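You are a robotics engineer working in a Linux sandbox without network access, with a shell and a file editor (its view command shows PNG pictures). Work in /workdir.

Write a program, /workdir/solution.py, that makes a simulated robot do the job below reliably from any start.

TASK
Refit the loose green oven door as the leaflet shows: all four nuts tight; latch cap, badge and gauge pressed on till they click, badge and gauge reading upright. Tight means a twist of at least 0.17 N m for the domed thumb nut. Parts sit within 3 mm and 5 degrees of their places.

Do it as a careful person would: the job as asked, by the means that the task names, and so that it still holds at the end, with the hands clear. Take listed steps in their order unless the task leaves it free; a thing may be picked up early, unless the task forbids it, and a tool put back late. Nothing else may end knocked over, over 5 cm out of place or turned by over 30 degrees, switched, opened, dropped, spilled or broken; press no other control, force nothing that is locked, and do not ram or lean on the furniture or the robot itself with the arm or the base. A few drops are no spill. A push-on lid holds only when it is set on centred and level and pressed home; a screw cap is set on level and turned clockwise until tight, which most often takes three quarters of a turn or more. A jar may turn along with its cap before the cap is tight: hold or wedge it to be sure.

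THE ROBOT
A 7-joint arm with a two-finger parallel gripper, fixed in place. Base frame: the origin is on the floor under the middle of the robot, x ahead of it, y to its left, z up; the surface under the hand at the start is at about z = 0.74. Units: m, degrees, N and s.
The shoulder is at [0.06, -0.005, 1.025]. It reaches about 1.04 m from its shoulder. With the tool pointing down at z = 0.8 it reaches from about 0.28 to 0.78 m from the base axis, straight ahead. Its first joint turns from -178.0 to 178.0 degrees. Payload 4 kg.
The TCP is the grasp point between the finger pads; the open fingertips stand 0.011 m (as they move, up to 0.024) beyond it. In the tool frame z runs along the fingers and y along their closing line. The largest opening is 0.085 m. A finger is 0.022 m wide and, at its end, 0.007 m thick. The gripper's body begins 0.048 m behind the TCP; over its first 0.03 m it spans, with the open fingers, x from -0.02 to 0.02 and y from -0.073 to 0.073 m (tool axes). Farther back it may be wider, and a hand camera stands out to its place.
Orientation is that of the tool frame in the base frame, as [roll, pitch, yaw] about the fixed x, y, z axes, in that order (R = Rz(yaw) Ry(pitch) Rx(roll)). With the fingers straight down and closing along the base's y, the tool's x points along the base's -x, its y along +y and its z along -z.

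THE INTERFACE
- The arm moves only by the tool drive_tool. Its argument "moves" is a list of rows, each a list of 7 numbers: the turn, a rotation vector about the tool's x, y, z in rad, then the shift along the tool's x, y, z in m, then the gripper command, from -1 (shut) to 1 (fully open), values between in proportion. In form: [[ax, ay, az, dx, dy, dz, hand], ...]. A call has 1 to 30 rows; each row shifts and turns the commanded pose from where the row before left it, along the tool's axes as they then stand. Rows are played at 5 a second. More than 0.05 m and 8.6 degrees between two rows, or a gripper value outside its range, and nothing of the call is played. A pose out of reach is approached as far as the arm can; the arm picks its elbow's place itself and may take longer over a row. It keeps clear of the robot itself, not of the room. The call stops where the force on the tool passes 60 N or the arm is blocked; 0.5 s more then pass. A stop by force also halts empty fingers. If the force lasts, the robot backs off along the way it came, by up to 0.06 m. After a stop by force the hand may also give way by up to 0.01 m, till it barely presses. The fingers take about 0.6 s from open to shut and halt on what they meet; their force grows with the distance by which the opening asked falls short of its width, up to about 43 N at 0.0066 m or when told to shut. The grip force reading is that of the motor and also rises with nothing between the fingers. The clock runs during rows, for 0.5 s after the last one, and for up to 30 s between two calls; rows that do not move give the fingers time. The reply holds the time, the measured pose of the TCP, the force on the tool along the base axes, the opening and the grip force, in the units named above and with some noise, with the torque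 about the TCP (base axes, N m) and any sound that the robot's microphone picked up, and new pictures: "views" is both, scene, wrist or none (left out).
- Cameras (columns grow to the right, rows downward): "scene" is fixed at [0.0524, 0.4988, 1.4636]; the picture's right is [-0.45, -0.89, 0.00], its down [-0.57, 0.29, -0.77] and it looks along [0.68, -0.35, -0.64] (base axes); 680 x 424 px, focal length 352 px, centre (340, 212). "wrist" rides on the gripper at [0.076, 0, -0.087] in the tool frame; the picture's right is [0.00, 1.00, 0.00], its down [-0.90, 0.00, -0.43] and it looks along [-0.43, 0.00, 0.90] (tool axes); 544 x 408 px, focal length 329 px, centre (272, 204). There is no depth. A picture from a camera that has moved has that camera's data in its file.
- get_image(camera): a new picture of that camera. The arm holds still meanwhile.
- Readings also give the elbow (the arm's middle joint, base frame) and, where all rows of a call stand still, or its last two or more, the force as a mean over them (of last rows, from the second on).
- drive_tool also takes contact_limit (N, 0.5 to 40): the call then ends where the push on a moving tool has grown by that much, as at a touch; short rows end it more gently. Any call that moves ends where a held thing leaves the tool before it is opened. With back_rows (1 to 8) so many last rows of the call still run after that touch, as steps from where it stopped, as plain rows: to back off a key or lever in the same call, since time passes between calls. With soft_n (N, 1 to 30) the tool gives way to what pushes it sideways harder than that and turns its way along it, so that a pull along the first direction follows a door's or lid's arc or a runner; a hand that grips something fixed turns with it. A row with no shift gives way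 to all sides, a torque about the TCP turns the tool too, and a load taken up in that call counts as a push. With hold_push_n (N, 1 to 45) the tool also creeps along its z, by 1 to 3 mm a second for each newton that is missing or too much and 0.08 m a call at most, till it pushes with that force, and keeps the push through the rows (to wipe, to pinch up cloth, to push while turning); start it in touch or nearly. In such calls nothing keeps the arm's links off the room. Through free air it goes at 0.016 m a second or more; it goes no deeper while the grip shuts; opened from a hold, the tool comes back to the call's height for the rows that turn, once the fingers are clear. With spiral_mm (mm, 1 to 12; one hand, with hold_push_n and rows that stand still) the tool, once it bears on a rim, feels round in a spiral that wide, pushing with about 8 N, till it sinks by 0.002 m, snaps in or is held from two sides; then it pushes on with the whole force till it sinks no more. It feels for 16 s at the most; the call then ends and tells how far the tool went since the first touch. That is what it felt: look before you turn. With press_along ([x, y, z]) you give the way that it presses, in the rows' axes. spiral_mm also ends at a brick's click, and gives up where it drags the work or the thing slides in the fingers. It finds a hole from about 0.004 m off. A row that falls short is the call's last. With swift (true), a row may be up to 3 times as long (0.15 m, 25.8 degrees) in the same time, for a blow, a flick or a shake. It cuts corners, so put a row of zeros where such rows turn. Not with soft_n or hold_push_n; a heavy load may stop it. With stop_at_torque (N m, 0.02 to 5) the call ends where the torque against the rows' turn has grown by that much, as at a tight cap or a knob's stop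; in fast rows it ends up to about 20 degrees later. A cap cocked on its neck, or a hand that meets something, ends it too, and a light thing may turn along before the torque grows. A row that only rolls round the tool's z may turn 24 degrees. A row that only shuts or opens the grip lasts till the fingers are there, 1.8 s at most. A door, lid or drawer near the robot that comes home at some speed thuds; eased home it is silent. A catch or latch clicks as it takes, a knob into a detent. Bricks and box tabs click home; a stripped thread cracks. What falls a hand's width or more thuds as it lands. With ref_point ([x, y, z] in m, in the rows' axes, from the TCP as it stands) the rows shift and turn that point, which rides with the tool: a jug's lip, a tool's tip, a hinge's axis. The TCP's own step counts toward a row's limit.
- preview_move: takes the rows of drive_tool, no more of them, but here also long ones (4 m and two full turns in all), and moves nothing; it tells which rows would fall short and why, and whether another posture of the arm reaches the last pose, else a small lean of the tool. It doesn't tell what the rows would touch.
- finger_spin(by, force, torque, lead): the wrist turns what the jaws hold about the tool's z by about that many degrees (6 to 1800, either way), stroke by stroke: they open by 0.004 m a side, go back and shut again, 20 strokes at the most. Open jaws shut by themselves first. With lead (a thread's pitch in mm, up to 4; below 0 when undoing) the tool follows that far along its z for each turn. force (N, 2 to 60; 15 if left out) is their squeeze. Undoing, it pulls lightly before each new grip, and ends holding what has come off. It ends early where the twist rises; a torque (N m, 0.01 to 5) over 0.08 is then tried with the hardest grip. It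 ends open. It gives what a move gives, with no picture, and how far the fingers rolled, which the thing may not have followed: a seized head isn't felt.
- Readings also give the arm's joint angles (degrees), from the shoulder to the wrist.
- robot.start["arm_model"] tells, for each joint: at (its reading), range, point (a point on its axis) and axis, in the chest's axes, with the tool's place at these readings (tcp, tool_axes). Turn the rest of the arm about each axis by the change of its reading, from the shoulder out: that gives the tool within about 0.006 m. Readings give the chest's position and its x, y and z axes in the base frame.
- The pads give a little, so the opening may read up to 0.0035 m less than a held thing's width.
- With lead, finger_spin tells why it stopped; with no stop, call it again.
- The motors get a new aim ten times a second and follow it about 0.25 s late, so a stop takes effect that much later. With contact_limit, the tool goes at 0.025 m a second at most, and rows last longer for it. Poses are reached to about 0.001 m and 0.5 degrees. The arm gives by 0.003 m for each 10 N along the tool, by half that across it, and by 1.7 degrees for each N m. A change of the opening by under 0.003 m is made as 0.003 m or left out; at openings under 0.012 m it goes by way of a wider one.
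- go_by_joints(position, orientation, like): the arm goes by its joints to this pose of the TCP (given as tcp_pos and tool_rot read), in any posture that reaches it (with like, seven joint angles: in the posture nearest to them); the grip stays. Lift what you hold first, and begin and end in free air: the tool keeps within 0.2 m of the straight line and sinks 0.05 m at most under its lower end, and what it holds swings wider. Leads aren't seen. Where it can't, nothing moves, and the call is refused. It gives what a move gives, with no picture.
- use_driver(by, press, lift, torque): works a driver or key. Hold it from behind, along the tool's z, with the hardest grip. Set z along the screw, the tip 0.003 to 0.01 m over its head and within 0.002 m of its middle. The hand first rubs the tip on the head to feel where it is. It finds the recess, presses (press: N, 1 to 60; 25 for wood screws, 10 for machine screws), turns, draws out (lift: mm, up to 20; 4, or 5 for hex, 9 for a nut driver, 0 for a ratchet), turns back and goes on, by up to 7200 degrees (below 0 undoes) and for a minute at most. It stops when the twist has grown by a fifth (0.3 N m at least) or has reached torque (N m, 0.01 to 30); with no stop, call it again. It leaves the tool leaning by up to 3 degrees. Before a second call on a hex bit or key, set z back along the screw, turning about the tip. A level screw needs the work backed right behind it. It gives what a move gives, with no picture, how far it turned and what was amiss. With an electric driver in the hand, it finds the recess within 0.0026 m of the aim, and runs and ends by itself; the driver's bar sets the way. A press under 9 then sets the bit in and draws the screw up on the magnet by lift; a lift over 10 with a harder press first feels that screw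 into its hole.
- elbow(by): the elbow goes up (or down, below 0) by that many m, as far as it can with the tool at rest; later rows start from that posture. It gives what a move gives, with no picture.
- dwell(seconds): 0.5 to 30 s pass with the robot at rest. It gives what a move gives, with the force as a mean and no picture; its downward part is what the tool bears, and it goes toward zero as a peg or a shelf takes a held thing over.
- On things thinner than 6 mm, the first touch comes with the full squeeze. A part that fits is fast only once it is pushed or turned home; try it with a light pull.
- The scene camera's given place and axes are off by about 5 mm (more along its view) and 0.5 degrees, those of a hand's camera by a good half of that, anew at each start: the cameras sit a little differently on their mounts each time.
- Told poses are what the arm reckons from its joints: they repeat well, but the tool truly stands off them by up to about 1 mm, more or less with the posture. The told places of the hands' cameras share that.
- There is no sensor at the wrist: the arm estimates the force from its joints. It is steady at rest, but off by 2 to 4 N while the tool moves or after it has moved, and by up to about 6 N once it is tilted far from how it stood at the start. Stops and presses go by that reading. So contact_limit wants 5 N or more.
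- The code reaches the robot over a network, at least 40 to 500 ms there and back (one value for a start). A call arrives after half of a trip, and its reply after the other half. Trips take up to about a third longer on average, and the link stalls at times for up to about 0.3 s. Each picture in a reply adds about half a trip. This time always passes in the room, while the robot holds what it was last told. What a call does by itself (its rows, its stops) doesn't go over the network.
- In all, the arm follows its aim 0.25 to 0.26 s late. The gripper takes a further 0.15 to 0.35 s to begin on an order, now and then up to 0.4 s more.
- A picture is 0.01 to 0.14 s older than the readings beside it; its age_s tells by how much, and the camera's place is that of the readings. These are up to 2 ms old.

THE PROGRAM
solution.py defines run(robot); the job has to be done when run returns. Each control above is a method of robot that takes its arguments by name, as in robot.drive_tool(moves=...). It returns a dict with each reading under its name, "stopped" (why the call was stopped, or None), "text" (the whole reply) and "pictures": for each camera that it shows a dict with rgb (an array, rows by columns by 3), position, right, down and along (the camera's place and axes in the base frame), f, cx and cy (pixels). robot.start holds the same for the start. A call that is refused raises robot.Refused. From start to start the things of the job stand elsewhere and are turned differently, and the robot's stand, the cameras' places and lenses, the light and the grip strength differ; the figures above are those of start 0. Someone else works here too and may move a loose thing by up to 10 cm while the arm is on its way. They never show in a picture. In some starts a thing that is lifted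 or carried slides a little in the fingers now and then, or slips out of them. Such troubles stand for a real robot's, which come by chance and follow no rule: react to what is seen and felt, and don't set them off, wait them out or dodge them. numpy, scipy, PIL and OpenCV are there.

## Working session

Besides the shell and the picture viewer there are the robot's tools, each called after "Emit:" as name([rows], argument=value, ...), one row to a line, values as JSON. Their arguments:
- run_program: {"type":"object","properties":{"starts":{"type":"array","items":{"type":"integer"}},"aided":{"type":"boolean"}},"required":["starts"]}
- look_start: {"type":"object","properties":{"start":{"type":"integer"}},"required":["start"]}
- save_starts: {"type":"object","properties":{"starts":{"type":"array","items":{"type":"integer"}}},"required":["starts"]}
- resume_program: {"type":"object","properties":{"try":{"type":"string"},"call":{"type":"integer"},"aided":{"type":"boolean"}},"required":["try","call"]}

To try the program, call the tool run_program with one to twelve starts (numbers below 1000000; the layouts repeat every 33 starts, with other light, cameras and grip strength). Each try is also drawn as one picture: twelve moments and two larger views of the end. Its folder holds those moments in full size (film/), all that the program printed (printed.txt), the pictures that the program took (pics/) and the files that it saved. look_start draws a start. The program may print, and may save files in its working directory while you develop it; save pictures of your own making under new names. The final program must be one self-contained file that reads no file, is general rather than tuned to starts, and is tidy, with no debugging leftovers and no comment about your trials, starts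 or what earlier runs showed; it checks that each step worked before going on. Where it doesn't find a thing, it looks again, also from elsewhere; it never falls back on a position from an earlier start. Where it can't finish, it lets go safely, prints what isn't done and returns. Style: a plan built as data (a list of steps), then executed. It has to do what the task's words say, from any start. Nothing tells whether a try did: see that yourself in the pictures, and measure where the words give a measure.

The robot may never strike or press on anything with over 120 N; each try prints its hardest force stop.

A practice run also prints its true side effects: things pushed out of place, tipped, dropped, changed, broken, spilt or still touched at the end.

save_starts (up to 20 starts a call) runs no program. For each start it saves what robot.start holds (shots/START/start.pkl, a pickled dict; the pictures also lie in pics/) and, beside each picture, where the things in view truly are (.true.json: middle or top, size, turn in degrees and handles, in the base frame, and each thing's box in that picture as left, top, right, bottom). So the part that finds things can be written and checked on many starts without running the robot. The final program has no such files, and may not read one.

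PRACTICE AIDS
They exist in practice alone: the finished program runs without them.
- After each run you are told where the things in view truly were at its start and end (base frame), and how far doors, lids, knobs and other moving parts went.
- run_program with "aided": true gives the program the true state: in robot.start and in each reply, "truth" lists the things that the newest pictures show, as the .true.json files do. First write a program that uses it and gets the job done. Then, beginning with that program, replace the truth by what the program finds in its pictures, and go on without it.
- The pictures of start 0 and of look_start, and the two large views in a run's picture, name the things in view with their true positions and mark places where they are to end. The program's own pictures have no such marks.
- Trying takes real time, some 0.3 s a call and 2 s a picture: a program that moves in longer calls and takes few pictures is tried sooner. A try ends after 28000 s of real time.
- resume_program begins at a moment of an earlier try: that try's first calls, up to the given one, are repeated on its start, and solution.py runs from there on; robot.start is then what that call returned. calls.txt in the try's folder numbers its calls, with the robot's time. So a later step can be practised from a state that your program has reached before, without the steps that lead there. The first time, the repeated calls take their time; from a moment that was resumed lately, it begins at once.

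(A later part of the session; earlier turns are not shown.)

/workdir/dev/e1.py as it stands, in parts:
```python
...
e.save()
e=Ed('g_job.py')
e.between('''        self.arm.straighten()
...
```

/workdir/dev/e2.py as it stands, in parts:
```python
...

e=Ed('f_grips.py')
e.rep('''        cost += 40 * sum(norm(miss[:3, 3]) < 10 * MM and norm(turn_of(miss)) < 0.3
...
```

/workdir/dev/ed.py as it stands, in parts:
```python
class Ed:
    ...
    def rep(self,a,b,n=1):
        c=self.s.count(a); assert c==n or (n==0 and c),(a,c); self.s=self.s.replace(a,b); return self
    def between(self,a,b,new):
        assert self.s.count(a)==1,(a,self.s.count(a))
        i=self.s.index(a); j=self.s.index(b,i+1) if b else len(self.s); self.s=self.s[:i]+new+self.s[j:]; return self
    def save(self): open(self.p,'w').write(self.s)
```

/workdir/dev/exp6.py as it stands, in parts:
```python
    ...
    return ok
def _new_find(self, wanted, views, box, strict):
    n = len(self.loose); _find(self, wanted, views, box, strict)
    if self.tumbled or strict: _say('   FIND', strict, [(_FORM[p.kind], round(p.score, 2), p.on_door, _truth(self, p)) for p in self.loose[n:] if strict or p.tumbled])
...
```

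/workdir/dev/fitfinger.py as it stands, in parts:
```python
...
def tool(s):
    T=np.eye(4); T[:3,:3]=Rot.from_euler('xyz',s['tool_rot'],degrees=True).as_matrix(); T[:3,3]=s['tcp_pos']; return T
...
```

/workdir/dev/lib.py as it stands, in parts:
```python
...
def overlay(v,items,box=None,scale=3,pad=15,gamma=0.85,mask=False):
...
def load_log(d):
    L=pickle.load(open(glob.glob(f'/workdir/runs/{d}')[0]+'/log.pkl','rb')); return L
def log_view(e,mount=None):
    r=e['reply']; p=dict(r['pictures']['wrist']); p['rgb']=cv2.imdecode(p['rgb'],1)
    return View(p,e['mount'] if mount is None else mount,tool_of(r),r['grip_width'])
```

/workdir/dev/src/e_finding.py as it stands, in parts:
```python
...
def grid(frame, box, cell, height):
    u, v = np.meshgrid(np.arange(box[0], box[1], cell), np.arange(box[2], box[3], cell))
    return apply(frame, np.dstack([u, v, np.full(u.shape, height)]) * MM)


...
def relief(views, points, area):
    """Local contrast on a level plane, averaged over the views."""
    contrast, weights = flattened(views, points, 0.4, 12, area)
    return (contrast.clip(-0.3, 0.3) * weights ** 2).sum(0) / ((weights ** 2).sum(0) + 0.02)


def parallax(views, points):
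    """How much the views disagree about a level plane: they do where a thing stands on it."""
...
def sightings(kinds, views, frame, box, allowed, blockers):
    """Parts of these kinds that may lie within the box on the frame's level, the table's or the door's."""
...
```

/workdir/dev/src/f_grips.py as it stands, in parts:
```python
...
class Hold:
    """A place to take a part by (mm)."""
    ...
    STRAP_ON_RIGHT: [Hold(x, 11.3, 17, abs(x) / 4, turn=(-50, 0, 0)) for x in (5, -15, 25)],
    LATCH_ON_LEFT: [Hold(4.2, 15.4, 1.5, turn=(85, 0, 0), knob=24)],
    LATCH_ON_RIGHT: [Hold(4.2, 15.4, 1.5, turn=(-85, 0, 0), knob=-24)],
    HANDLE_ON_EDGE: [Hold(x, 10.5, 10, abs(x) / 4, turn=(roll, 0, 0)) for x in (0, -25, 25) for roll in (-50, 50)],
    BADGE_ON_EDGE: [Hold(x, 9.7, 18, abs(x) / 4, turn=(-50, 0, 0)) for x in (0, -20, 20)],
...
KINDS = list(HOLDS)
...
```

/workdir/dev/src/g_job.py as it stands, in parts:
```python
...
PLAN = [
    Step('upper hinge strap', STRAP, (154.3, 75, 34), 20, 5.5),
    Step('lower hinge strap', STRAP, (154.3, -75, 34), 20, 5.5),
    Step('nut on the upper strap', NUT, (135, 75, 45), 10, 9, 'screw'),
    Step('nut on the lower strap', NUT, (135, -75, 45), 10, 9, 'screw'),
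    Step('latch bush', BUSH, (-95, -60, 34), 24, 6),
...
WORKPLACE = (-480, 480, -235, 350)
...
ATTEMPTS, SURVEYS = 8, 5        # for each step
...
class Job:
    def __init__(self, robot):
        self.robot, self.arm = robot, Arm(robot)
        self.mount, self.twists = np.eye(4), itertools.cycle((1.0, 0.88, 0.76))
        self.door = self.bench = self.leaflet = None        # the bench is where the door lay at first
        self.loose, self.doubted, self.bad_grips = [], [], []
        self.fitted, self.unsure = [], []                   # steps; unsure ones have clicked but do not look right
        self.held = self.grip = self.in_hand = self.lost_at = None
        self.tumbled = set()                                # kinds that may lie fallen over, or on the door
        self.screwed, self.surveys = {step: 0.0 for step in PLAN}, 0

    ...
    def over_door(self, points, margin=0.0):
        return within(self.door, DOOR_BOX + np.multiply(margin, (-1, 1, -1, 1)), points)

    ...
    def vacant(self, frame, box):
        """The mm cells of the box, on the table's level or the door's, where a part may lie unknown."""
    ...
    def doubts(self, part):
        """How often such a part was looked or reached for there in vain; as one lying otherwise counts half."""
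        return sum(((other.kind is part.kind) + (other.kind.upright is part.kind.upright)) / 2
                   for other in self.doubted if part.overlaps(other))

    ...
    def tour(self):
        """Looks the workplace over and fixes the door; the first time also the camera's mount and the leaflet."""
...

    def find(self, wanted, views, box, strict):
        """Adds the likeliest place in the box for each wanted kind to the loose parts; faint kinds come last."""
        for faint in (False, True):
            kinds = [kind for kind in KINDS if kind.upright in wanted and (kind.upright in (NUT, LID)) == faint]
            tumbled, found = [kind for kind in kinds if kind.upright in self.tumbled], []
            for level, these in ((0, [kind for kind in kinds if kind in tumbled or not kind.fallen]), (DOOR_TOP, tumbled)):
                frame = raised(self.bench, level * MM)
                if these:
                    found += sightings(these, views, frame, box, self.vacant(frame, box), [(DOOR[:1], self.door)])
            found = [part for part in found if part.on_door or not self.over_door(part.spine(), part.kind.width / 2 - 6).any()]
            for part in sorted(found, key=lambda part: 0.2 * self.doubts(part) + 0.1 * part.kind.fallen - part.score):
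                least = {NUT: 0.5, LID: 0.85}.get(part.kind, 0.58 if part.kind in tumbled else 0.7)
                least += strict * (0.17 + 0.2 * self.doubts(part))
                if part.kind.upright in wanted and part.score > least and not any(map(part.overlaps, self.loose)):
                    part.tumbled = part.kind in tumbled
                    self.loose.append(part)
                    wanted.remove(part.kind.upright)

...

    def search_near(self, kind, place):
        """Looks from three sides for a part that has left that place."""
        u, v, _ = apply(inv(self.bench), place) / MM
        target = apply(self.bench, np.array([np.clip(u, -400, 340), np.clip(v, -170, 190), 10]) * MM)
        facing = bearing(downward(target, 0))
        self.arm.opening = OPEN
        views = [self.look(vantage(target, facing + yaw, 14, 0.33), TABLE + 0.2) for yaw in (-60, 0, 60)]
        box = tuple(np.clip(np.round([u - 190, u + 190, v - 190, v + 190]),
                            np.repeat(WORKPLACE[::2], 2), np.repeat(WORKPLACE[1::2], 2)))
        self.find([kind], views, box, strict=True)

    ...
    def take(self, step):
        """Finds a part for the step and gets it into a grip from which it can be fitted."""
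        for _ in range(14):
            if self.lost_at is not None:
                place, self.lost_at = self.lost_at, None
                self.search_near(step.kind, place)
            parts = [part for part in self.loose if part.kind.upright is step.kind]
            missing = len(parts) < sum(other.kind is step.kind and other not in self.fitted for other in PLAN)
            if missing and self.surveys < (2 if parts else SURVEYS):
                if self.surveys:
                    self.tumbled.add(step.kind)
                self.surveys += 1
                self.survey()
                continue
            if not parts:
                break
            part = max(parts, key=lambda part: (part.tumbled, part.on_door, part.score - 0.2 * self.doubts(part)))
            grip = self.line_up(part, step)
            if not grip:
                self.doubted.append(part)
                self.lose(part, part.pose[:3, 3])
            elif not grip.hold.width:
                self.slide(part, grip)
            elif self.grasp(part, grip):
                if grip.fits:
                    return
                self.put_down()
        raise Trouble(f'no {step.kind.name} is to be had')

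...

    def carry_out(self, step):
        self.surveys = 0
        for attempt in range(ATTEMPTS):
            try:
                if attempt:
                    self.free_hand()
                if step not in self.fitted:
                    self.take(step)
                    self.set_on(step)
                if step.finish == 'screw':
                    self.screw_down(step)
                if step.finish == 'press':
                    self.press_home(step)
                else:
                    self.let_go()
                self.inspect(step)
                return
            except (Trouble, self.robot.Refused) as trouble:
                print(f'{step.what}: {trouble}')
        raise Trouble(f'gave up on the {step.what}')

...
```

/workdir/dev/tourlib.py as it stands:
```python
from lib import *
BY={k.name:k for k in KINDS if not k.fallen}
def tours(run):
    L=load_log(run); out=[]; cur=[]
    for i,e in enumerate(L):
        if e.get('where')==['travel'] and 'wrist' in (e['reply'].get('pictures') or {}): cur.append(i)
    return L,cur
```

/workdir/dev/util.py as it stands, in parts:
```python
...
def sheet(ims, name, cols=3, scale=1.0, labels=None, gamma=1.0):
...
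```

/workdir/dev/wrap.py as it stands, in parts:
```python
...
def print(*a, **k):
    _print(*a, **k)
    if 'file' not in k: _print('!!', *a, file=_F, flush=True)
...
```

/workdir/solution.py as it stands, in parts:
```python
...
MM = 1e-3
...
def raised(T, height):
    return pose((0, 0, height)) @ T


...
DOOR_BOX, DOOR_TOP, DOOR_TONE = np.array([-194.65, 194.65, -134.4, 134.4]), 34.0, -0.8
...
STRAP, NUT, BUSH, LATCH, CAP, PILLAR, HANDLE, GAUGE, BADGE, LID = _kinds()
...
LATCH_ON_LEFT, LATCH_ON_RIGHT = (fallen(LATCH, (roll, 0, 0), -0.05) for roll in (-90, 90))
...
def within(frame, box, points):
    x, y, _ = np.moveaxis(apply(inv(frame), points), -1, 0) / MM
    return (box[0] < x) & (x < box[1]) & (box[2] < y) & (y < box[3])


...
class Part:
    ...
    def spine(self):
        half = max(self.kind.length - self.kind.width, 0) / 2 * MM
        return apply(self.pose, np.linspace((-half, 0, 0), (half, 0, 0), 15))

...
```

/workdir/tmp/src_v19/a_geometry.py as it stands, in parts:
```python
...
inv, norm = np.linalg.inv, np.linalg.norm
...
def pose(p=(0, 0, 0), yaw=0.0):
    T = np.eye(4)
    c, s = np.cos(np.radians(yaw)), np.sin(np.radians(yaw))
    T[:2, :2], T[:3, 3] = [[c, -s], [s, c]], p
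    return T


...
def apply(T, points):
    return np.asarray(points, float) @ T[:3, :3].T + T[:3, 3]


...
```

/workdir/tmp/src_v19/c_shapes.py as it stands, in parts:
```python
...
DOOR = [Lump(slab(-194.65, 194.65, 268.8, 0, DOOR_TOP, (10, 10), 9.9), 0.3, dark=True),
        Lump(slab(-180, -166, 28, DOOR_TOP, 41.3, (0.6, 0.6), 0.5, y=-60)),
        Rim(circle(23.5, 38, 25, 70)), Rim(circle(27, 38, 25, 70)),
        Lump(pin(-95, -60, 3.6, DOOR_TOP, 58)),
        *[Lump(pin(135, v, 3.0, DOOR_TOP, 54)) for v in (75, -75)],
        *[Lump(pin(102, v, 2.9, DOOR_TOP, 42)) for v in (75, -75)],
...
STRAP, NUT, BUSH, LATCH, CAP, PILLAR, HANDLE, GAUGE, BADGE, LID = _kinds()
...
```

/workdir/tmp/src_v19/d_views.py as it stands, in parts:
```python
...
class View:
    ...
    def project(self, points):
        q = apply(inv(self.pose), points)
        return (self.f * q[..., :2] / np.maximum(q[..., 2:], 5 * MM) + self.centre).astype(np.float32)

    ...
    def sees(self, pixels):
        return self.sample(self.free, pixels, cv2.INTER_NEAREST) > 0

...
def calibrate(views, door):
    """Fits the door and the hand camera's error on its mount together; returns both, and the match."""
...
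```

View /workdir/tmp/a.png

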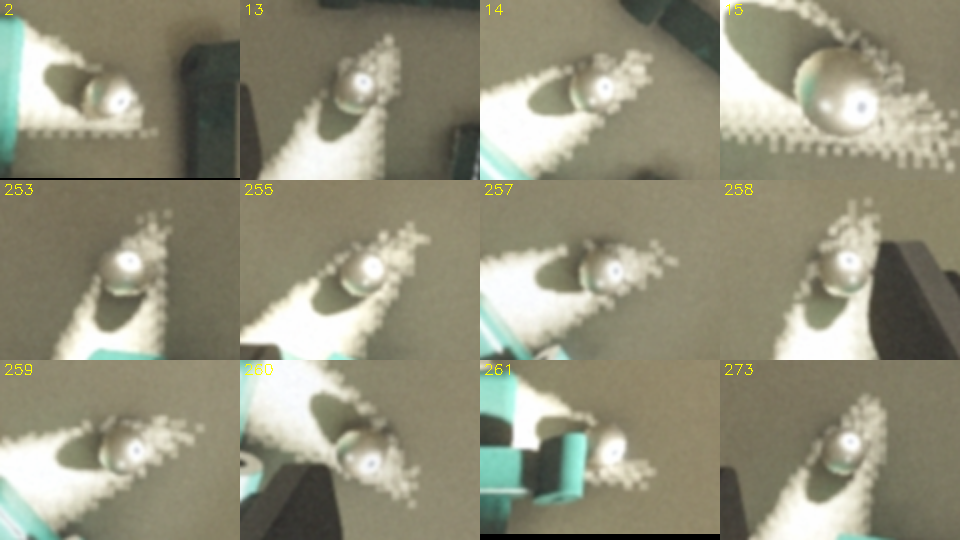

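```bash
cd /workdir/dev; sed -n '352,419p' /workdir/runs/029_start378/log.txt | grep -v "13{'views\|elbow" | sed -e 's/J \[[^]]*\]//' | cut -c1-150; python - <<'EOF'
import sys; sys.path.insert(0,'/workdir/dev')
from tourlib import *
L,idx=tours('029_start378')
for i,e in enumerate(L):
    if 'rec' in e and e['step']==11: print(i,e['rec'][0],e['rec'][2],'%.2f'%e['rec'][5],(apply(inv(e['door']),e['rec'][1][:3,3])*1000).round(1),(apply(inv(e['door']),e['rec'][3][:3,3])*1000).round(1))
EOF
```

```text
== 11 inner nut on the handle real 1718
  #240 594s ['travel'] 20{'views': 'wrist'} uvz [-465.0, -72.6, 127.4] F [1, 1, 0] w 84.8   
     fit recognise 0.14 [-5.7, -2.1, -0.0] [-0.0, -0.0, 0.1]
     fit recognise 0.12 [7.4, -2.1, 0.0] [0.0, -0.0, 0.0]
     fit recognise 0.14 [-7.2, -6.6, -0.0] [0.0, -0.0, 0.0]
   REC 1 NUT -> NUT 0.80 true tilt 0 z 76 off 314.9
  #241 596s ['travel'] 9{'views': 'wrist'} uvz [-398.0, -61.4, 232.6] F [0, 1, -1] w 84.8   
  #242 599s ['travel'] 10{'views': 'wrist'} uvz [-409.7, -65.1, 231.8] F [0, 2, -3] w 84.8   
  #243 601s ['travel'] 10{'views': 'wrist'} uvz [-412.1, -77.2, 232.0] F [2, 1, -1] w 84.8   
   FIND True []
  #244 606s ['travel'] 16{'views': 'wrist'} uvz [0.5, -84.5, 311.6] F [1, 1, -1] w 84.8   
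  #245 608s ['travel'] 11{'views': 'wrist'} uvz [-299.8, 168.0, 251.2] F [0, 1, -2] w 84.8   
  #246 610s ['travel'] 6{'views': 'wrist'} uvz [-319.5, 29.0, 262.4] F [0, 1, -2] w 84.8   
  #247 612s ['travel'] 6{'views': 'wrist'} uvz [-269.0, -110.6, 251.8] F [1, 1, -2] w 84.8   
  #248 614s ['travel'] 7{'views': 'wrist'} uvz [-92.3, -41.2, 152.9] F [-1, 0, -3] w 84.8   
  #249 616s ['travel'] 9{'views': 'wrist'} uvz [-57.7, -115.2, 163.3] F [0, 2, -2] w 84.8   
  #250 619s ['travel'] 9{'views': 'wrist'} uvz [66.4, 13.0, 153.0] F [-1, 1, -2] w 84.8   
  #251 622s ['travel'] 10{'views': 'wrist'} uvz [92.1, -101.1, 153.4] F [0, 2, 0] w 84.8   
  #253 624s ['travel'] 7{'views': 'wrist'} uvz [269.4, -109.2, 251.9] F [0, 1, -1] w 84.8   
  #255 627s ['travel'] 6{'views': 'wrist'} uvz [318.9, 30.3, 261.1] F [1, 1, 0] w 84.8   
  #257 630s ['travel'] 6{'views': 'wrist'} uvz [299.1, 169.7, 252.0] F [1, 1, -1] w 84.8   
   FIND False []
  #258 642s ['travel'] 10{'views': 'wrist'} uvz [352.7, 187.9, 230.3] F [1, 1, -1] w 84.8   
  #259 644s ['travel'] 10{'views': 'wrist'} uvz [347.8, 200.0, 231.3] F [0, 0, -1] w 84.8   
  #260 647s ['travel'] 10{'views': 'wrist'} uvz [335.2, 201.3, 231.6] F [1, 2, -2] w 84.8   
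   FIND True []
  #261 651s ['travel'] 12{'views': 'wrist'} uvz [-0.0, -84.4, 311.2] F [1, 1, -1] w 84.8   
  #262 654s ['travel'] 11{'views': 'wrist'} uvz [-299.6, 168.7, 251.1] F [0, 1, -1] w 84.8   
  #263 656s ['travel'] 7{'views': 'wrist'} uvz [-320.0, 29.4, 261.2] F [0, 1, -2] w 84.8   
  #264 658s ['travel'] 6{'views': 'wrist'} uvz [-268.5, -110.3, 251.6] F [0, 1, -2] w 84.8   
  #266 661s ['travel'] 7{'views': 'wrist'} uvz [-92.3, -37.5, 153.7] F [0, 1, -2] w 84.8   
  #267 664s ['travel'] 11{'views': 'wrist'} uvz [-56.3, -114.3, 163.3] F [0, 1, -2] w 84.8   
  #268 667s ['travel'] 11{'views': 'wrist'} uvz [66.1, 13.2, 153.8] F [0, 2, -1] w 84.8   
  #271 673s ['travel'] 7{'views': 'wrist'} uvz [268.4, -110.6, 252.1] F [0, 0, 0] w 84.8   
  #273 676s ['travel'] 6{'views': 'wrist'} uvz [319.8, 30.1, 261.5] F [0, 1, 0] w 84.8   
  #274 679s ['travel'] 7{'views': 'wrist'} uvz [298.1, 169.3, 252.1] F [-1, 2, 0] w 84.8   
   FIND False [('NUT', np.float64(0.68), np.False_, 'true tilt 0 z 76 off 372.1')]
  #275 706s ['travel'] 26{'views': 'wrist'} uvz [-448.0, 253.2, 93.4] F [0, 1, -2] w 84.8   
     fit recognise 0.16 [-4.3, 3.5, -0.0] [0.0, 0.0, -0.2]
     fit recognise 0.12 [-2.1, 1.7, 0.0] [-0.0, 0.0, -0.1]
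     fit recognise 0.16 [-5.0, 2.8, 0.0] [0.0, 0.0, -0.0]
   REC 4 NUT -> NUT 0.92 true tilt 0 z 76 off 379.4
  #279 722s ['travel'] 18 uvz [-468.6, 259.5, 67.8] F [1, 1, -1] w 84.8   
  #280 724s ['grasp'] 4 uvz [-468.7, 259.4, 66.9] F [1, 1, -2] w 42.4   
  #281 726s ['grasp'] 8{'contact_limit': 10} uvz [-468.7, 259.2, 27.8] F [-1, 1, -2] w 42.4   
  #282 728s ['shut_on'] 1 uvz [-468.8, 259.2, 28.0] F [-1, 1, -2] w 0.0   
  #283 729s ['let_go'] 1 uvz [-468.8, 259.2, 28.0] F [-1, 1, -1] w 12.8   
  #284 730s ['let_go'] 5 uvz [-467.6, 256.6, 67.2] F [0, 1, -3] w 12.8   
  #285 734s ['travel'] 12{'views': 'wrist'} uvz [-394.1, 201.5, 231.9] F [0, 2, -2] w 85.2   
  #286 736s ['travel'] 10{'views': 'wrist'} uvz [-407.6, 201.5, 232.0] F [0, 2, -2] w 85.2   
  #287 739s ['travel'] 10{'views': 'wrist'} uvz [-413.4, 190.0, 231.2] F [1, 2, -2] w 85.2   
   FIND True []
!! inner nut on the handle: no nut is to be had
!! inner nut on the handle: no nut is to be had
!! inner nut on the handle: no nut is to be had
!! FAILED inner nut on the handle gave up on the inner nut on the handle
== 12 heat gauge real 2033
240 NUT NUT 0.80 [-465.1  -71.5   -0. ] [-470.7  -73.3   -0. ]
278 NUT NUT 0.92 [-466.1  253.    -0. ] [-469.6  260.5    0. ]
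```

```bash
cd /workdir/dev; cat > /tmp/t2.py <<'EOF'
import sys; sys.path.insert(0,'/workdir/dev')
from tourlib import *
L,idx=tours('029_start378'); ims=[]
for group in ([2,3,4,5,7,8,9,10,12,13,14],[244,245,246,247,248,249,250,251,253,255,257],[261,262,263,264,266,267,268,269,271,273,274]):
    views=[log_view(L[i],np.eye(4)) for i in group]; door,mount,m=calibrate(views,L[20]['door'])
    box=(190,330,40,170); floor=grid(door,box,1.0,0)
    rel=relief(views,grid(door,box,1.0,8),np.ones(floor.shape[:2],bool)); par=parallax(views,floor)
    f=sightings([NUT],views,door,box,np.ones(floor.shape[:2],np.uint8),[(DOOR[:1],door)])
    print([((apply(inv(door),p.pose[:3,3])*1000).round()[:2].tolist(),round(p.score,2)) for p in f])
    for im in ((rel/.6+.5),par): ims.append(cv2.resize(np.dstack([(im.clip(0,1)*255).astype(np.uint8)[::-1]]*3),None,fx=2,fy=2))
sheet(ims,'a',cols=6)
EOF
python /tmp/t2.py
```

```text
[([253.0, 103.0], np.float64(0.75)), ([247.0, 40.0], np.float64(0.53)), ([196.0, 75.0], np.float64(0.52)), ([281.0, 89.0], np.float64(0.55)), ([311.0, 127.0], np.float64(0.51)), ([212.0, 135.0], np.float64(0.43)), ([319.0, 113.0], np.float64(0.48)), ([244.0, 92.0], np.float64(0.46)), ([329.0, 40.0], np.float64(0.49)), ([329.0, 130.0], np.float64(0.44))]
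[([256.0, 107.0], np.float64(0.64)), ([285.0, 86.0], np.float64(0.51)), ([241.0, 69.0], np.float64(0.46)), ([195.0, 115.0], np.float64(0.46)), ([205.0, 40.0], np.float64(0.41)), ([245.0, 92.0], np.float64(0.49)), ([270.0, 110.0], np.float64(0.42)), ([251.0, 79.0], np.float64(0.4)), ([202.0, 68.0], np.float64(0.41)), ([203.0, 54.0], np.float64(0.32))]
[([258.0, 105.0], np.float64(0.66)), ([286.0, 87.0], np.float64(0.51)), ([242.0, 69.0], np.float64(0.49)), ([195.0, 112.0], np.float64(0.41)), ([203.0, 40.0], np.float64(0.42)), ([202.0, 70.0], np.float64(0.43)), ([248.0, 82.0], np.float64(0.42)), ([272.0, 106.0], np.float64(0.38)), ([204.0, 54.0], np.float64(0.36)), ([256.0, 70.0], np.float64(0.37))]
```

View /workdir/tmp/a.png

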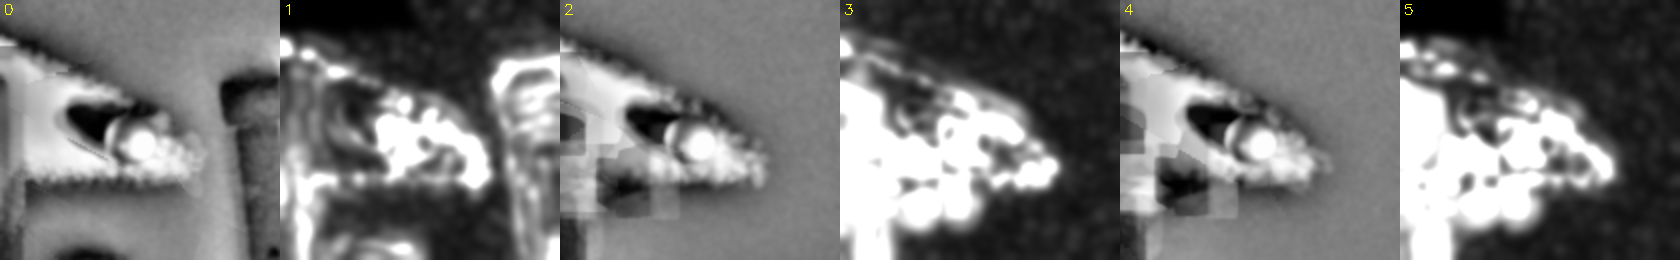

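```bash
cd /workdir/dev; cat > /tmp/t3.py <<'EOF'
import sys; sys.path.insert(0,'/workdir/dev')
from tourlib import *
ims=[];lab=[]
for run,P,after in (('029_start389',(.544,.193,.766),290),('028_start331',(.602,.262,.763),146),('028_start346',(.675,.289,.758),100),('029_start390',(.622,.116,.748),200),('029_start391',(.474,.15,.748),135)):
    L,idx=tours(run); P=np.array(P); c=[]
    for i in idx:
        if i<after: continue
        v=log_view(L[i]); uv=v.project(P[None])[0]
        if v.sees(uv[None])[0] and apply(inv(v.pose),P)[2]>.1: c.append((norm(uv-(272,170))/600+norm(v.pose[:3,3]-P),i,v,uv))
        if len(c)>14: break
    for _,i,v,uv in sorted(c,key=lambda c:c[0])[:2]:
        x,y=uv.astype(int); ims.append(overlay(v,[],box=(x-110,y-85,x+110,y+85),scale=1.5)); lab.append(run[-3:]+' '+str(i))
sheet(ims,'a',cols=4,labels=lab)
EOF
python /tmp/t3.py
```

```text
(no output)
```

View /workdir/tmp/a.png

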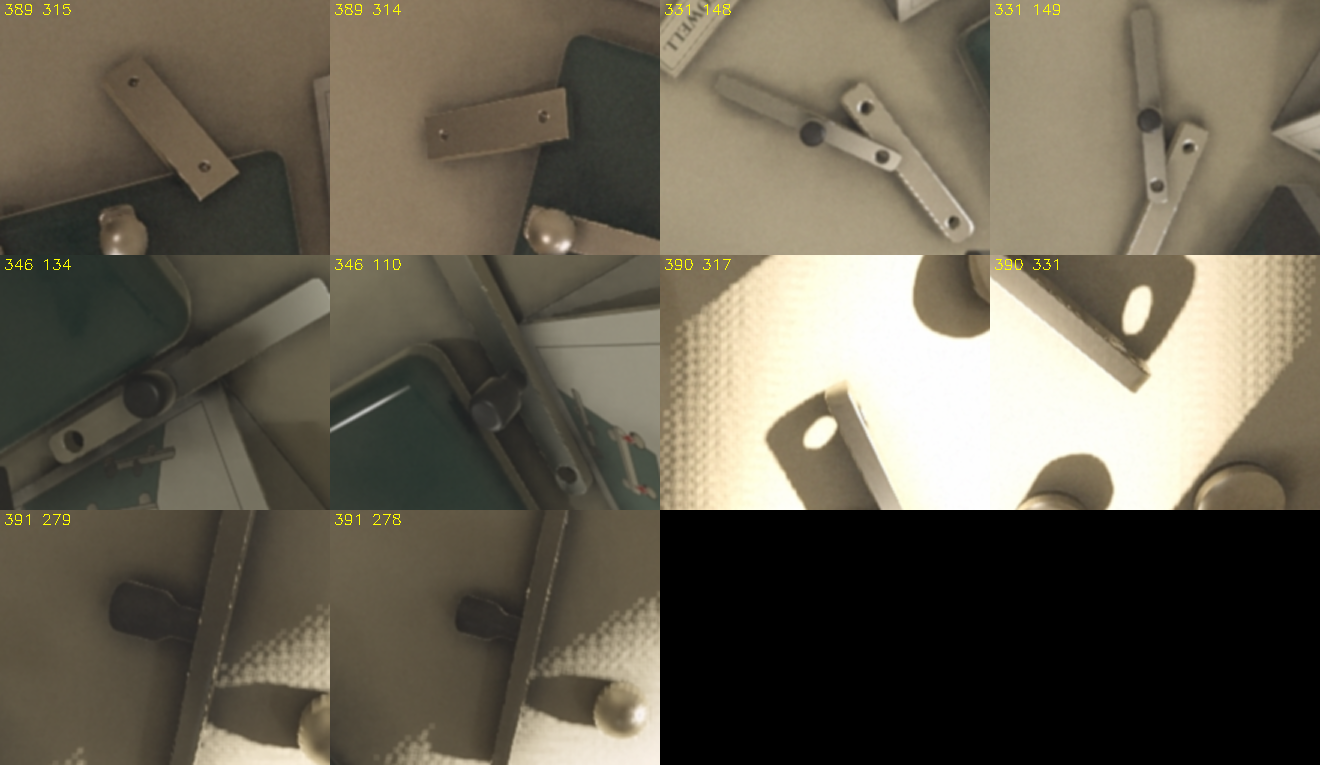

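```bash
cd /workdir/dev; f=/workdir/runs/029_start384/log.txt; n=$(grep -n "does not go onto" $f | head -1 | cut -d: -f1); sed -n "$((n-40)),$((n+8))p" $f | sed -e "s/{'out of reach.*/OOR/" | cut -c1-150 | grep -v "fit check_grip"; f=/workdir/runs/029_start389/log.txt; n=$(grep -n "falls short" $f | head -1 | cut -d: -f1); sed -n "$((n-9)),$((n+3))p" $f | sed -e "s/{'out of reach.*/OOR/" | cut -c1-150
```

```text
  #133 365s ['travel'] 5{'views': 'wrist'} uvz [290.5, 119.2, 65.9] F [-1, 1, 2] w 84.7 J [-16, 50, 12, 76, -11, 55, -20]  
     fit recognise 0.59 [-0.3, 0.1, -0.0] [0.0, 0.0, 0.1]
     fit recognise 0.27 [-0.3, -0.0, 0.0] [0.0, 0.0, 0.1]
     fit recognise 0.28 [-5.1, 0.0, 0.0] [-0.0, 0.0, 0.0]
   REC 1 LATCH -> LATCH 2.17 true tilt 0 z 0 off 1.1
  #134 367s ['grasp'] 4 uvz [290.4, 119.1, 65.6] F [-1, 1, 2] w 31.3 J [-16, 50, 12, 76, -11, 55, -20]  
  #135 369s ['grasp'] 8{'contact_limit': 10} uvz [290.0, 118.8, 26.0] F [1, 0, 0] w 31.3 J [-16, 53, 12, 77, -12, 51, -20]  
  #136 371s ['shut_on'] 1 uvz [289.9, 118.7, 26.2] F [0, 0, 0] w 13.9 J [-16, 53, 12, 77, -12, 51, -20]  
  #137 374s ['travel'] 15{'views': 'wrist'} uvz [-109.6, -60.4, 98.8] F [-1, -2, 12] w 13.9 J [43, 30, 22, 113, -17, 40, -100]  
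  #138 375s ['travel'] 2{'views': 'wrist'} uvz [-108.5, -61.5, 88.2] F [-2, 1, 1] w 13.9 J [42, 31, 21, 114, -18, 38, -99]  
  #139 376s ['travel'] 2{'views': 'wrist'} uvz [-109.2, -58.5, 93.4] F [0, 0, 1] w 13.9 J [42, 30, 22, 114, -18, 39, -99]  
  #140 378s ['set_on'] 2 uvz [-108.8, -59.7, 89.3] F [-2, 1, 1] w 13.9 J [42, 31, 22, 114, -18, 39, -100]  
  #141 379s ['set_on'] 8{'contact_limit': 6} uvz [-109.3, -59.7, 87.7] F [-1, 0, 2] w 13.9 J [42, 31, 22, 114, -18, 38, -100] stopped in row 3: the fo
  #142 380s ['set_on'] 4{'hold_push_n': 10} uvz [-110.1, -59.5, 87.4] F [-2, 0, 10] w 13.9 J [43, 31, 22, 114, -17, 39, -100]  
  #143 397s ['set_on'] 3{'hold_push_n': 10, 'spiral_mm': 4} uvz [-112.9, -60.1, 83.2] F [-3, 0, 8] w 13.9 J [42, 32, 21, 114, -17, 38, -97]  {'the too
  #144 399s ['ease_off'] 6 uvz [-112.9, -60.0, 83.1] F [-1, 0, 4] w 13.9 J [42, 32, 21, 114, -17, 38, -97]  
  #145 399s ['set_on'] 1 uvz [-112.7, -59.8, 91.7] F [2, 0, -1] w 13.9 J [42, 31, 21, 113, -17, 39, -97]  
  #146 401s ['travel'] 4{'views': 'wrist'} uvz [-108.4, -60.1, 92.5] F [-1, 1, 1] w 13.9 J [42, 30, 22, 114, -18, 39, -99]  
  #147 402s ['set_on'] 2 uvz [-108.7, -60.2, 88.4] F [0, 0, 0] w 13.9 J [42, 31, 22, 114, -18, 38, -99]  
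  #148 403s ['set_on'] 8{'contact_limit': 6} uvz [-108.8, -59.6, 83.4] F [0, 0, 2] w 13.9 J [42, 31, 22, 114, -19, 38, -98] stopped in row 4: the forc
  #149 405s ['set_on'] 4{'hold_push_n': 10} uvz [-109.2, -59.6, 83.2] F [-1, 1, 10] w 13.9 J [42, 32, 22, 114, -18, 38, -99]  
  #150 422s ['set_on'] 3{'hold_push_n': 10, 'spiral_mm': 4} uvz [-110.3, -59.0, 82.4] F [-1, 2, 8] w 13.9 J [42, 32, 22, 114, -18, 38, -98]  {'the too
  #151 423s ['ease_off'] 6 uvz [-110.1, -58.7, 82.4] F [-2, 1, 5] w 13.9 J [42, 32, 22, 114, -19, 37, -98]  
  #152 424s ['set_on'] 1 uvz [-108.7, -59.0, 91.5] F [-1, 0, 0] w 13.9 J [43, 30, 23, 114, -18, 39, -99]  
  #153 425s ['travel'] 4{'views': 'wrist'} uvz [-108.6, -60.2, 91.4] F [0, 1, -2] w 13.9 J [43, 30, 23, 114, -18, 39, -99]  
  #154 427s ['set_on'] 2 uvz [-108.7, -60.5, 88.6] F [1, 1, 0] w 13.9 J [42, 31, 22, 114, -18, 39, -98]  
  #155 428s ['set_on'] 8{'contact_limit': 6} uvz [-109.0, -59.9, 82.2] F [1, 0, 2] w 13.9 J [42, 32, 22, 114, -19, 38, -98] stopped in row 5: the forc
  #156 429s ['set_on'] 4{'hold_push_n': 10} uvz [-109.5, -59.7, 82.0] F [-2, -1, 10] w 13.9 J [43, 32, 22, 114, -19, 38, -99]  
  #157 446s ['set_on'] 3{'hold_push_n': 10, 'spiral_mm': 4} uvz [-108.6, -64.1, 80.3] F [0, 0, 10] w 13.9 J [42, 31, 21, 115, -18, 37, -95]  {'the too
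  #158 448s ['ease_off'] 6 uvz [-108.7, -64.6, 80.3] F [2, 1, 3] w 13.9 J [42, 31, 21, 115, -18, 36, -95]  
  #159 449s ['set_on'] 1 uvz [-108.2, -65.3, 91.2] F [-1, 0, -1] w 13.9 J [42, 30, 22, 115, -18, 38, -95]  
!! latch bar: it does not go onto its pins
  #161 453s ['travel'] 14 uvz [318.2, 148.9, 42.2] F [-2, -1, 9] w 13.9 J [-26, 56, -4, 67, 3, 57, 11]  
  #162 453s ['travel'] 1 uvz [317.9, 148.6, 41.5] F [0, 0, 11] w 13.9 J [-25, 56, -3, 67, 4, 56, 11]  
  #163 454s ['travel'] 1 uvz [316.0, 144.0, 31.6] F [0, 0, 4] w 13.9 J [-25, 57, -3, 66, 3, 58, 11]  
!! latch bar: the arm falls short of a pose
  #165 456s ['travel'] 2 uvz [314.1, 143.4, 80.2] F [0, 2, -1] w 13.9 J [-25, 54, -4, 64, 3, 64, 11]  
  #166 458s ['travel'] 10 uvz [314.1, 141.8, 358.6] F [-1, -1, 0] w 13.9 J [-24, 48, -3, 23, 2, 109, 13]  
  #167 462s ['travel'] go_by_joints uvz [239.6, -31.7, 349.7] F [0, 0, -1] w 13.9 J [-28, 8, -4, 91, 0, 72, 0]  
  #168 465s ['travel'] 11 uvz [330.9, 192.5, 39.2] F [0, 1, -1] w 13.9 J [-24, 63, -2, 52, 2, 65, -9]  
  #125 360s ['grasp'] 8{'contact_limit': 10} uvz [-243.5, 60.9, 27.8] F [0, -1, 1] w 37.2 J [37, 47, 27, 100, -46, 39, -98]  
  #126 361s ['shut_on'] 1 uvz [-243.5, 60.8, 27.7] F [0, -2, 1] w 16.1 J [37, 47, 27, 100, -46, 39, -98]  
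  #128 367s ['travel'] 22 uvz [332.4, 66.7, 49.5] F [3, 0, 2] w 16.1 J [-90, 78, -38, 104, 83, -38, 4]  
  #129 368s ['put_down'] 5{'contact_limit': 6} uvz [332.0, 67.2, 36.2] F [3, 0, 2] w 16.1 J [-90, 80, -37, 104, 84, -39, 4]  
  #130 370s ['let_go'] 1 uvz [332.1, 67.1, 36.4] F [3, 0, 2] w 29.7 J [-90, 80, -37, 104, 84, -39, 4]  
  #131 372s ['let_go'] 5 uvz [333.6, 47.6, 61.1] F [3, 0, 3] w 29.7 J [-93, 76, -38, 106, 86, -38, 2]  
   PUT LATCH_ON_RIGHT -> LATCH grip tilt 10 end tilt 75 table
  #132 374s ['travel'] elbow{'by': 0.2} uvz [334.1, 47.8, 61.2] F [2, 0, 2] w 29.7 J [-76, 68, -13, 107, 77, -62, -3]  OOR
  #133 378s ['travel'] 25{'views': 'wrist'} uvz [347.6, 41.9, 140.8] F [1, 1, 2] w 85.1 J [-22, 48, 54, 94, 103, -69, -176]  OOR
!! latch bar: the arm falls short of a pose
  #134 379s ['travel'] 2 uvz [346.2, 43.8, 168.5] F [1, -1, 1] w 85.1 J [-13, 60, 81, 93, 90, -91, -176]  OOR
  #135 380s ['travel'] 7 uvz [344.8, 43.6, 172.4] F [1, 0, 2] w 85.1 J [-12, 61, 83, 93, 90, -93, -175]  OOR
  #136 394s ['travel'] go_by_joints uvz [306.8, -164.3, 349.8] F [0, 0, 0] w 85.1 J [-53, 7, 0, 91, 0, 71, 0]  
```

```bash
cd /workdir/dev; cat > /tmp/t4.py <<'EOF'
import sys; sys.path.insert(0,'/workdir/dev')
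from tourlib import *
L=load_log('029_start384'); ims=[];lab=[]
for i in (137,139,146,153):
    e=L[i]; v=log_view(e); ims.append(overlay(v,[(LATCH.shape,v.tool@L[i+1]['in_hand'])],box=(110,100,430,408),scale=1.2)); lab.append(str(i))
    t=[t for t in e['reply']['truth'] if t['name']=='latch bar']
    print(i,[(apply(inv(v.tool),t['centre'])*1000).round(1).tolist()+[t['tilt'],t['yaw']] for t in t],(L[i+1]['in_hand'][:3,3]*1000).round(1),[round(f[3],2) for f in e.get('fits',[])],e['reply']['text'][-200:] if i==137 else '')
sheet(ims,'a',cols=4,labels=lab)
EOF
python /tmp/t4.py
```

```text
137 [[38.3, 0.2, 42.9, 168, 90.0]] [-37.6  -0.   26.1] [] [0.217, 0.1389, 1.3901]
joints allow a turn about the tool's z of: [120.0, -350.0]
chest position: [-0.0, -0.0001, 1.0248]
chest axes: [[1.0, 0.0, 0.0001], [0.0, 1.0, 0.0001], [-0.0001, -0.0001, 1.0]]
139 [[40.1, 0.1, 37.3, 175, 90.0]] [-37.6   0.   26.1] [np.float64(0.12), np.float64(0.1), np.float64(0.13)] 
146 [[41.4, 0.3, 32.3, 179, 90.0]] [-37.6   0.   26.1] [np.float64(0.13), np.float64(0.09), np.float64(0.15)] 
153 [[42.5, 0.2, 30.3, 178, 90.0]] [-37.6   0.   26.1] [np.float64(0.11), np.float64(0.08), np.float64(0.14)] 
```

View /workdir/tmp/a.png

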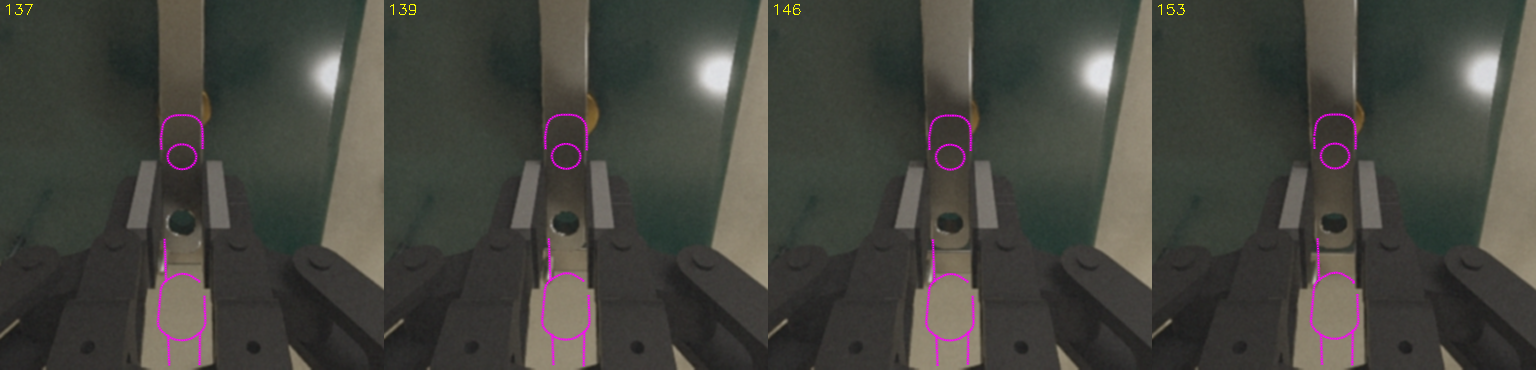

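```bash
cd /workdir/dev; cat > /tmp/e5.py <<'EOF'
import sys; sys.path.insert(0,'/workdir/dev')
from ed import Ed
e=Ed('g_job.py')
e.between("    def find(self, wanted, views, box, strict):","    def search_near(",'''    def sighted(self, kinds, views, box):
        """Places in the box where such parts seem to lie: on the table or, if they have tumbled, on the door."""
        tumbled, found = [kind for kind in kinds if kind.upright in self.tumbled], []
        plain = [kind for kind in kinds if not kind.fallen and kind not in tumbled]
        for level, these in ((0, plain + tumbled), (DOOR_TOP, tumbled)):
            frame = raised(self.bench, level * MM)
            if these:
                found += sightings(these, views, frame, box, self.vacant(frame, box), [(DOOR[:1], self.door)])
        return [part for part in found
                if part.on_door or not self.over_door(part.spine(), part.kind.width / 2 - 6).any()]

    def unlikeliness(self, part):
        outlying = not within(self.bench, np.add(WORKPLACE, (35, -35, 0, -35)), part.pose[:3, 3])
        return 0.2 * self.doubts(part) + 0.1 * part.kind.fallen + 0.15 * outlying - part.score

    def find(self, wanted, views, box, strict, known=()):
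        """Adds the likeliest place for each wanted kind to the loose parts, faint kinds last; returns the others."""
        others = []
        for faint in (False, True):
            kinds = [kind for kind in KINDS if kind.upright in wanted and (kind.upright in (NUT, LID)) == faint]
            found = self.sighted(kinds, views, box) + [part for part in known if part.kind in kinds]
            for part in sorted(found, key=self.unlikeliness):
                part.tumbled = part.kind.upright in self.tumbled
                least = {NUT: 0.5, LID: 0.85}.get(part.kind, 0.58 if part.tumbled else 0.7)
                least += strict * (0.17 + 0.2 * self.doubts(part))
                if part.score <= least or any(map(part.overlaps, self.loose)):
                    continue
                if part.kind.upright in wanted:
                    self.loose.append(part)
                    wanted.remove(part.kind.upright)
                else:
                    others.append(part)
        return others

    def survey(self, missing=None):
        """Finds the parts that are still to be fitted, and a few more places where a missing kind might lie."""
        views, wanted = self.tour(), [step.kind for step in PLAN if step not in self.fitted]
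        known = [part for part in self.loose if not part.on_door]
        self.loose, self.hunches = [part for part in self.loose if part.on_door], []
        for part in self.loose:
            if part.kind.upright in wanted:
                wanted.remove(part.kind.upright)
        for part in self.find([*wanted, LID, LID], views, WORKPLACE, strict=False, known=known):
            if part.kind.upright is missing and not any(map(part.overlaps, self.loose + self.hunches)):
                self.hunches = (self.hunches + [part])[:3]

''')
e.rep("""            if missing and self.surveys < (2 if parts else SURVEYS):
                if self.surveys:
                    self.tumbled.add(step.kind)
                self.surveys += 1
                self.survey()
                continue
""","""            if self.hunches and not parts:
                self.loose.append(self.hunches.pop(0))
                continue
            if missing and self.surveys < (2 if parts else SURVEYS):
                if self.surveys:
                    self.tumbled.add(step.kind)
                self.surveys += 1
                self.survey(step.kind)
                continue
""").rep("        self.loose, self.doubted, self.bad_grips = [], [], []\n","        self.loose, self.hunches, self.doubted, self.bad_grips = [], [], [], []\n")
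e.rep("""    def carry_out(self, step):
        self.surveys = 0
""","""    def carry_out(self, step):
        self.surveys, self.hunches = 0, []
""").rep("""        for _ in range(14):
            if self.lost_at""","""        for _ in range(16):
            if self.lost_at""").save()
Ed('f_grips.py').rep("""    LATCH_ON_LEFT: [Hold(4.2, 15.4, 1.5, turn=(85, 0, 0), knob=24)],
    LATCH_ON_RIGHT: [Hold(4.2, 15.4, 1.5, turn=(-85, 0, 0), knob=-24)],
""","""    **{kind: [Hold(4.2, 15.4, 1.5, turn=(85 * side, 0, 0), knob=24 * side),
              *[Hold(x, 8, 5, 85, fits=False) for x in (-25, 32)]]
       for kind, side in ((LATCH_ON_LEFT, 1), (LATCH_ON_RIGHT, -1))},
""").save()
EOF
python /tmp/e5.py; sed -i 's/def _new_find(self, wanted, views, box, strict):/def _new_find(self, wanted, views, box, strict, known=()):/; s/n = len(self.loose); _find(self, wanted, views, box, strict)/n = len(self.loose); others = _find(self, wanted, views, box, strict, known)/; s/^\(    if self.tumbled or strict: _say(.   FIND.*\)$/\1\n    return others/' exp4.py exp5.py exp6.py; ./build.sh final; awk 'length>120{print FILENAME": "FNR": "$0}' src/*.py; python -m pyflakes ../solution.py 2>&1 | head; python - <<'EOF'
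import ast,re,collections
s=open('/workdir/solution.py').read(); t=ast.parse(s); names=set()
for n in ast.walk(t):
    if isinstance(n,(ast.FunctionDef,ast.ClassDef)): names.add(n.name)
    if isinstance(n,ast.Name) and isinstance(n.ctx,ast.Store): names.add(n.id)
    if isinstance(n,ast.Attribute) and isinstance(n.ctx,ast.Store): names.add(n.attr)
    if isinstance(n,ast.arg): names.add(n.arg)
c=collections.Counter(re.findall(r'\w+',s)); print([n for n in names if c[n]<2])
EOF
```

```text
1749 ../solution.py
src/b_arm.py: 149:             return 'would fall short' not in self.robot.preview_move(moves=self.rows(path[::-1 - len(path) // 30][::-1]))
src/d_views.py: 61:             found.append(np.c_[corners[i[k]] * (1 - t) + corners[j[k]] * t, sides[k][:, ::-1] * (-1, 1) / lengths[k, None],
src/f_grips.py: 178:         gaps = [tree.query((spine + shift * t)[:, :2])[0].min() / MM - part.kind.width / 2 for t in np.linspace(0, 1, 13)]
src/g_job.py: 253:             return max((Part(kind, *fit(outline(kind, T), T, views, CLOSE, blockers=blockers)) for T in starts), key=merit)
src/g_job.py: 261:                 other = likeliest(kind, [one.pose @ pose((x * MM, 0, 0), yaw) for x in range(-60, 61, 10) for yaw in yaws])
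src/g_job.py: 333:             if not grip or grip.tool[2, 2] < -0.97 or self.arm.can_follow(self.way_to(grip.tool, grip.tool[2, 3] + 0.1)):
src/g_job.py: 435:         worth = np.minimum(gap, 0.1) - np.maximum(abs(radius - 0.52) - 0.1, 0) - norm(table - self.arm.at[:3, 3], axis=1) / 20
python3.13: No module named pyflakes
['__post_init__']
```

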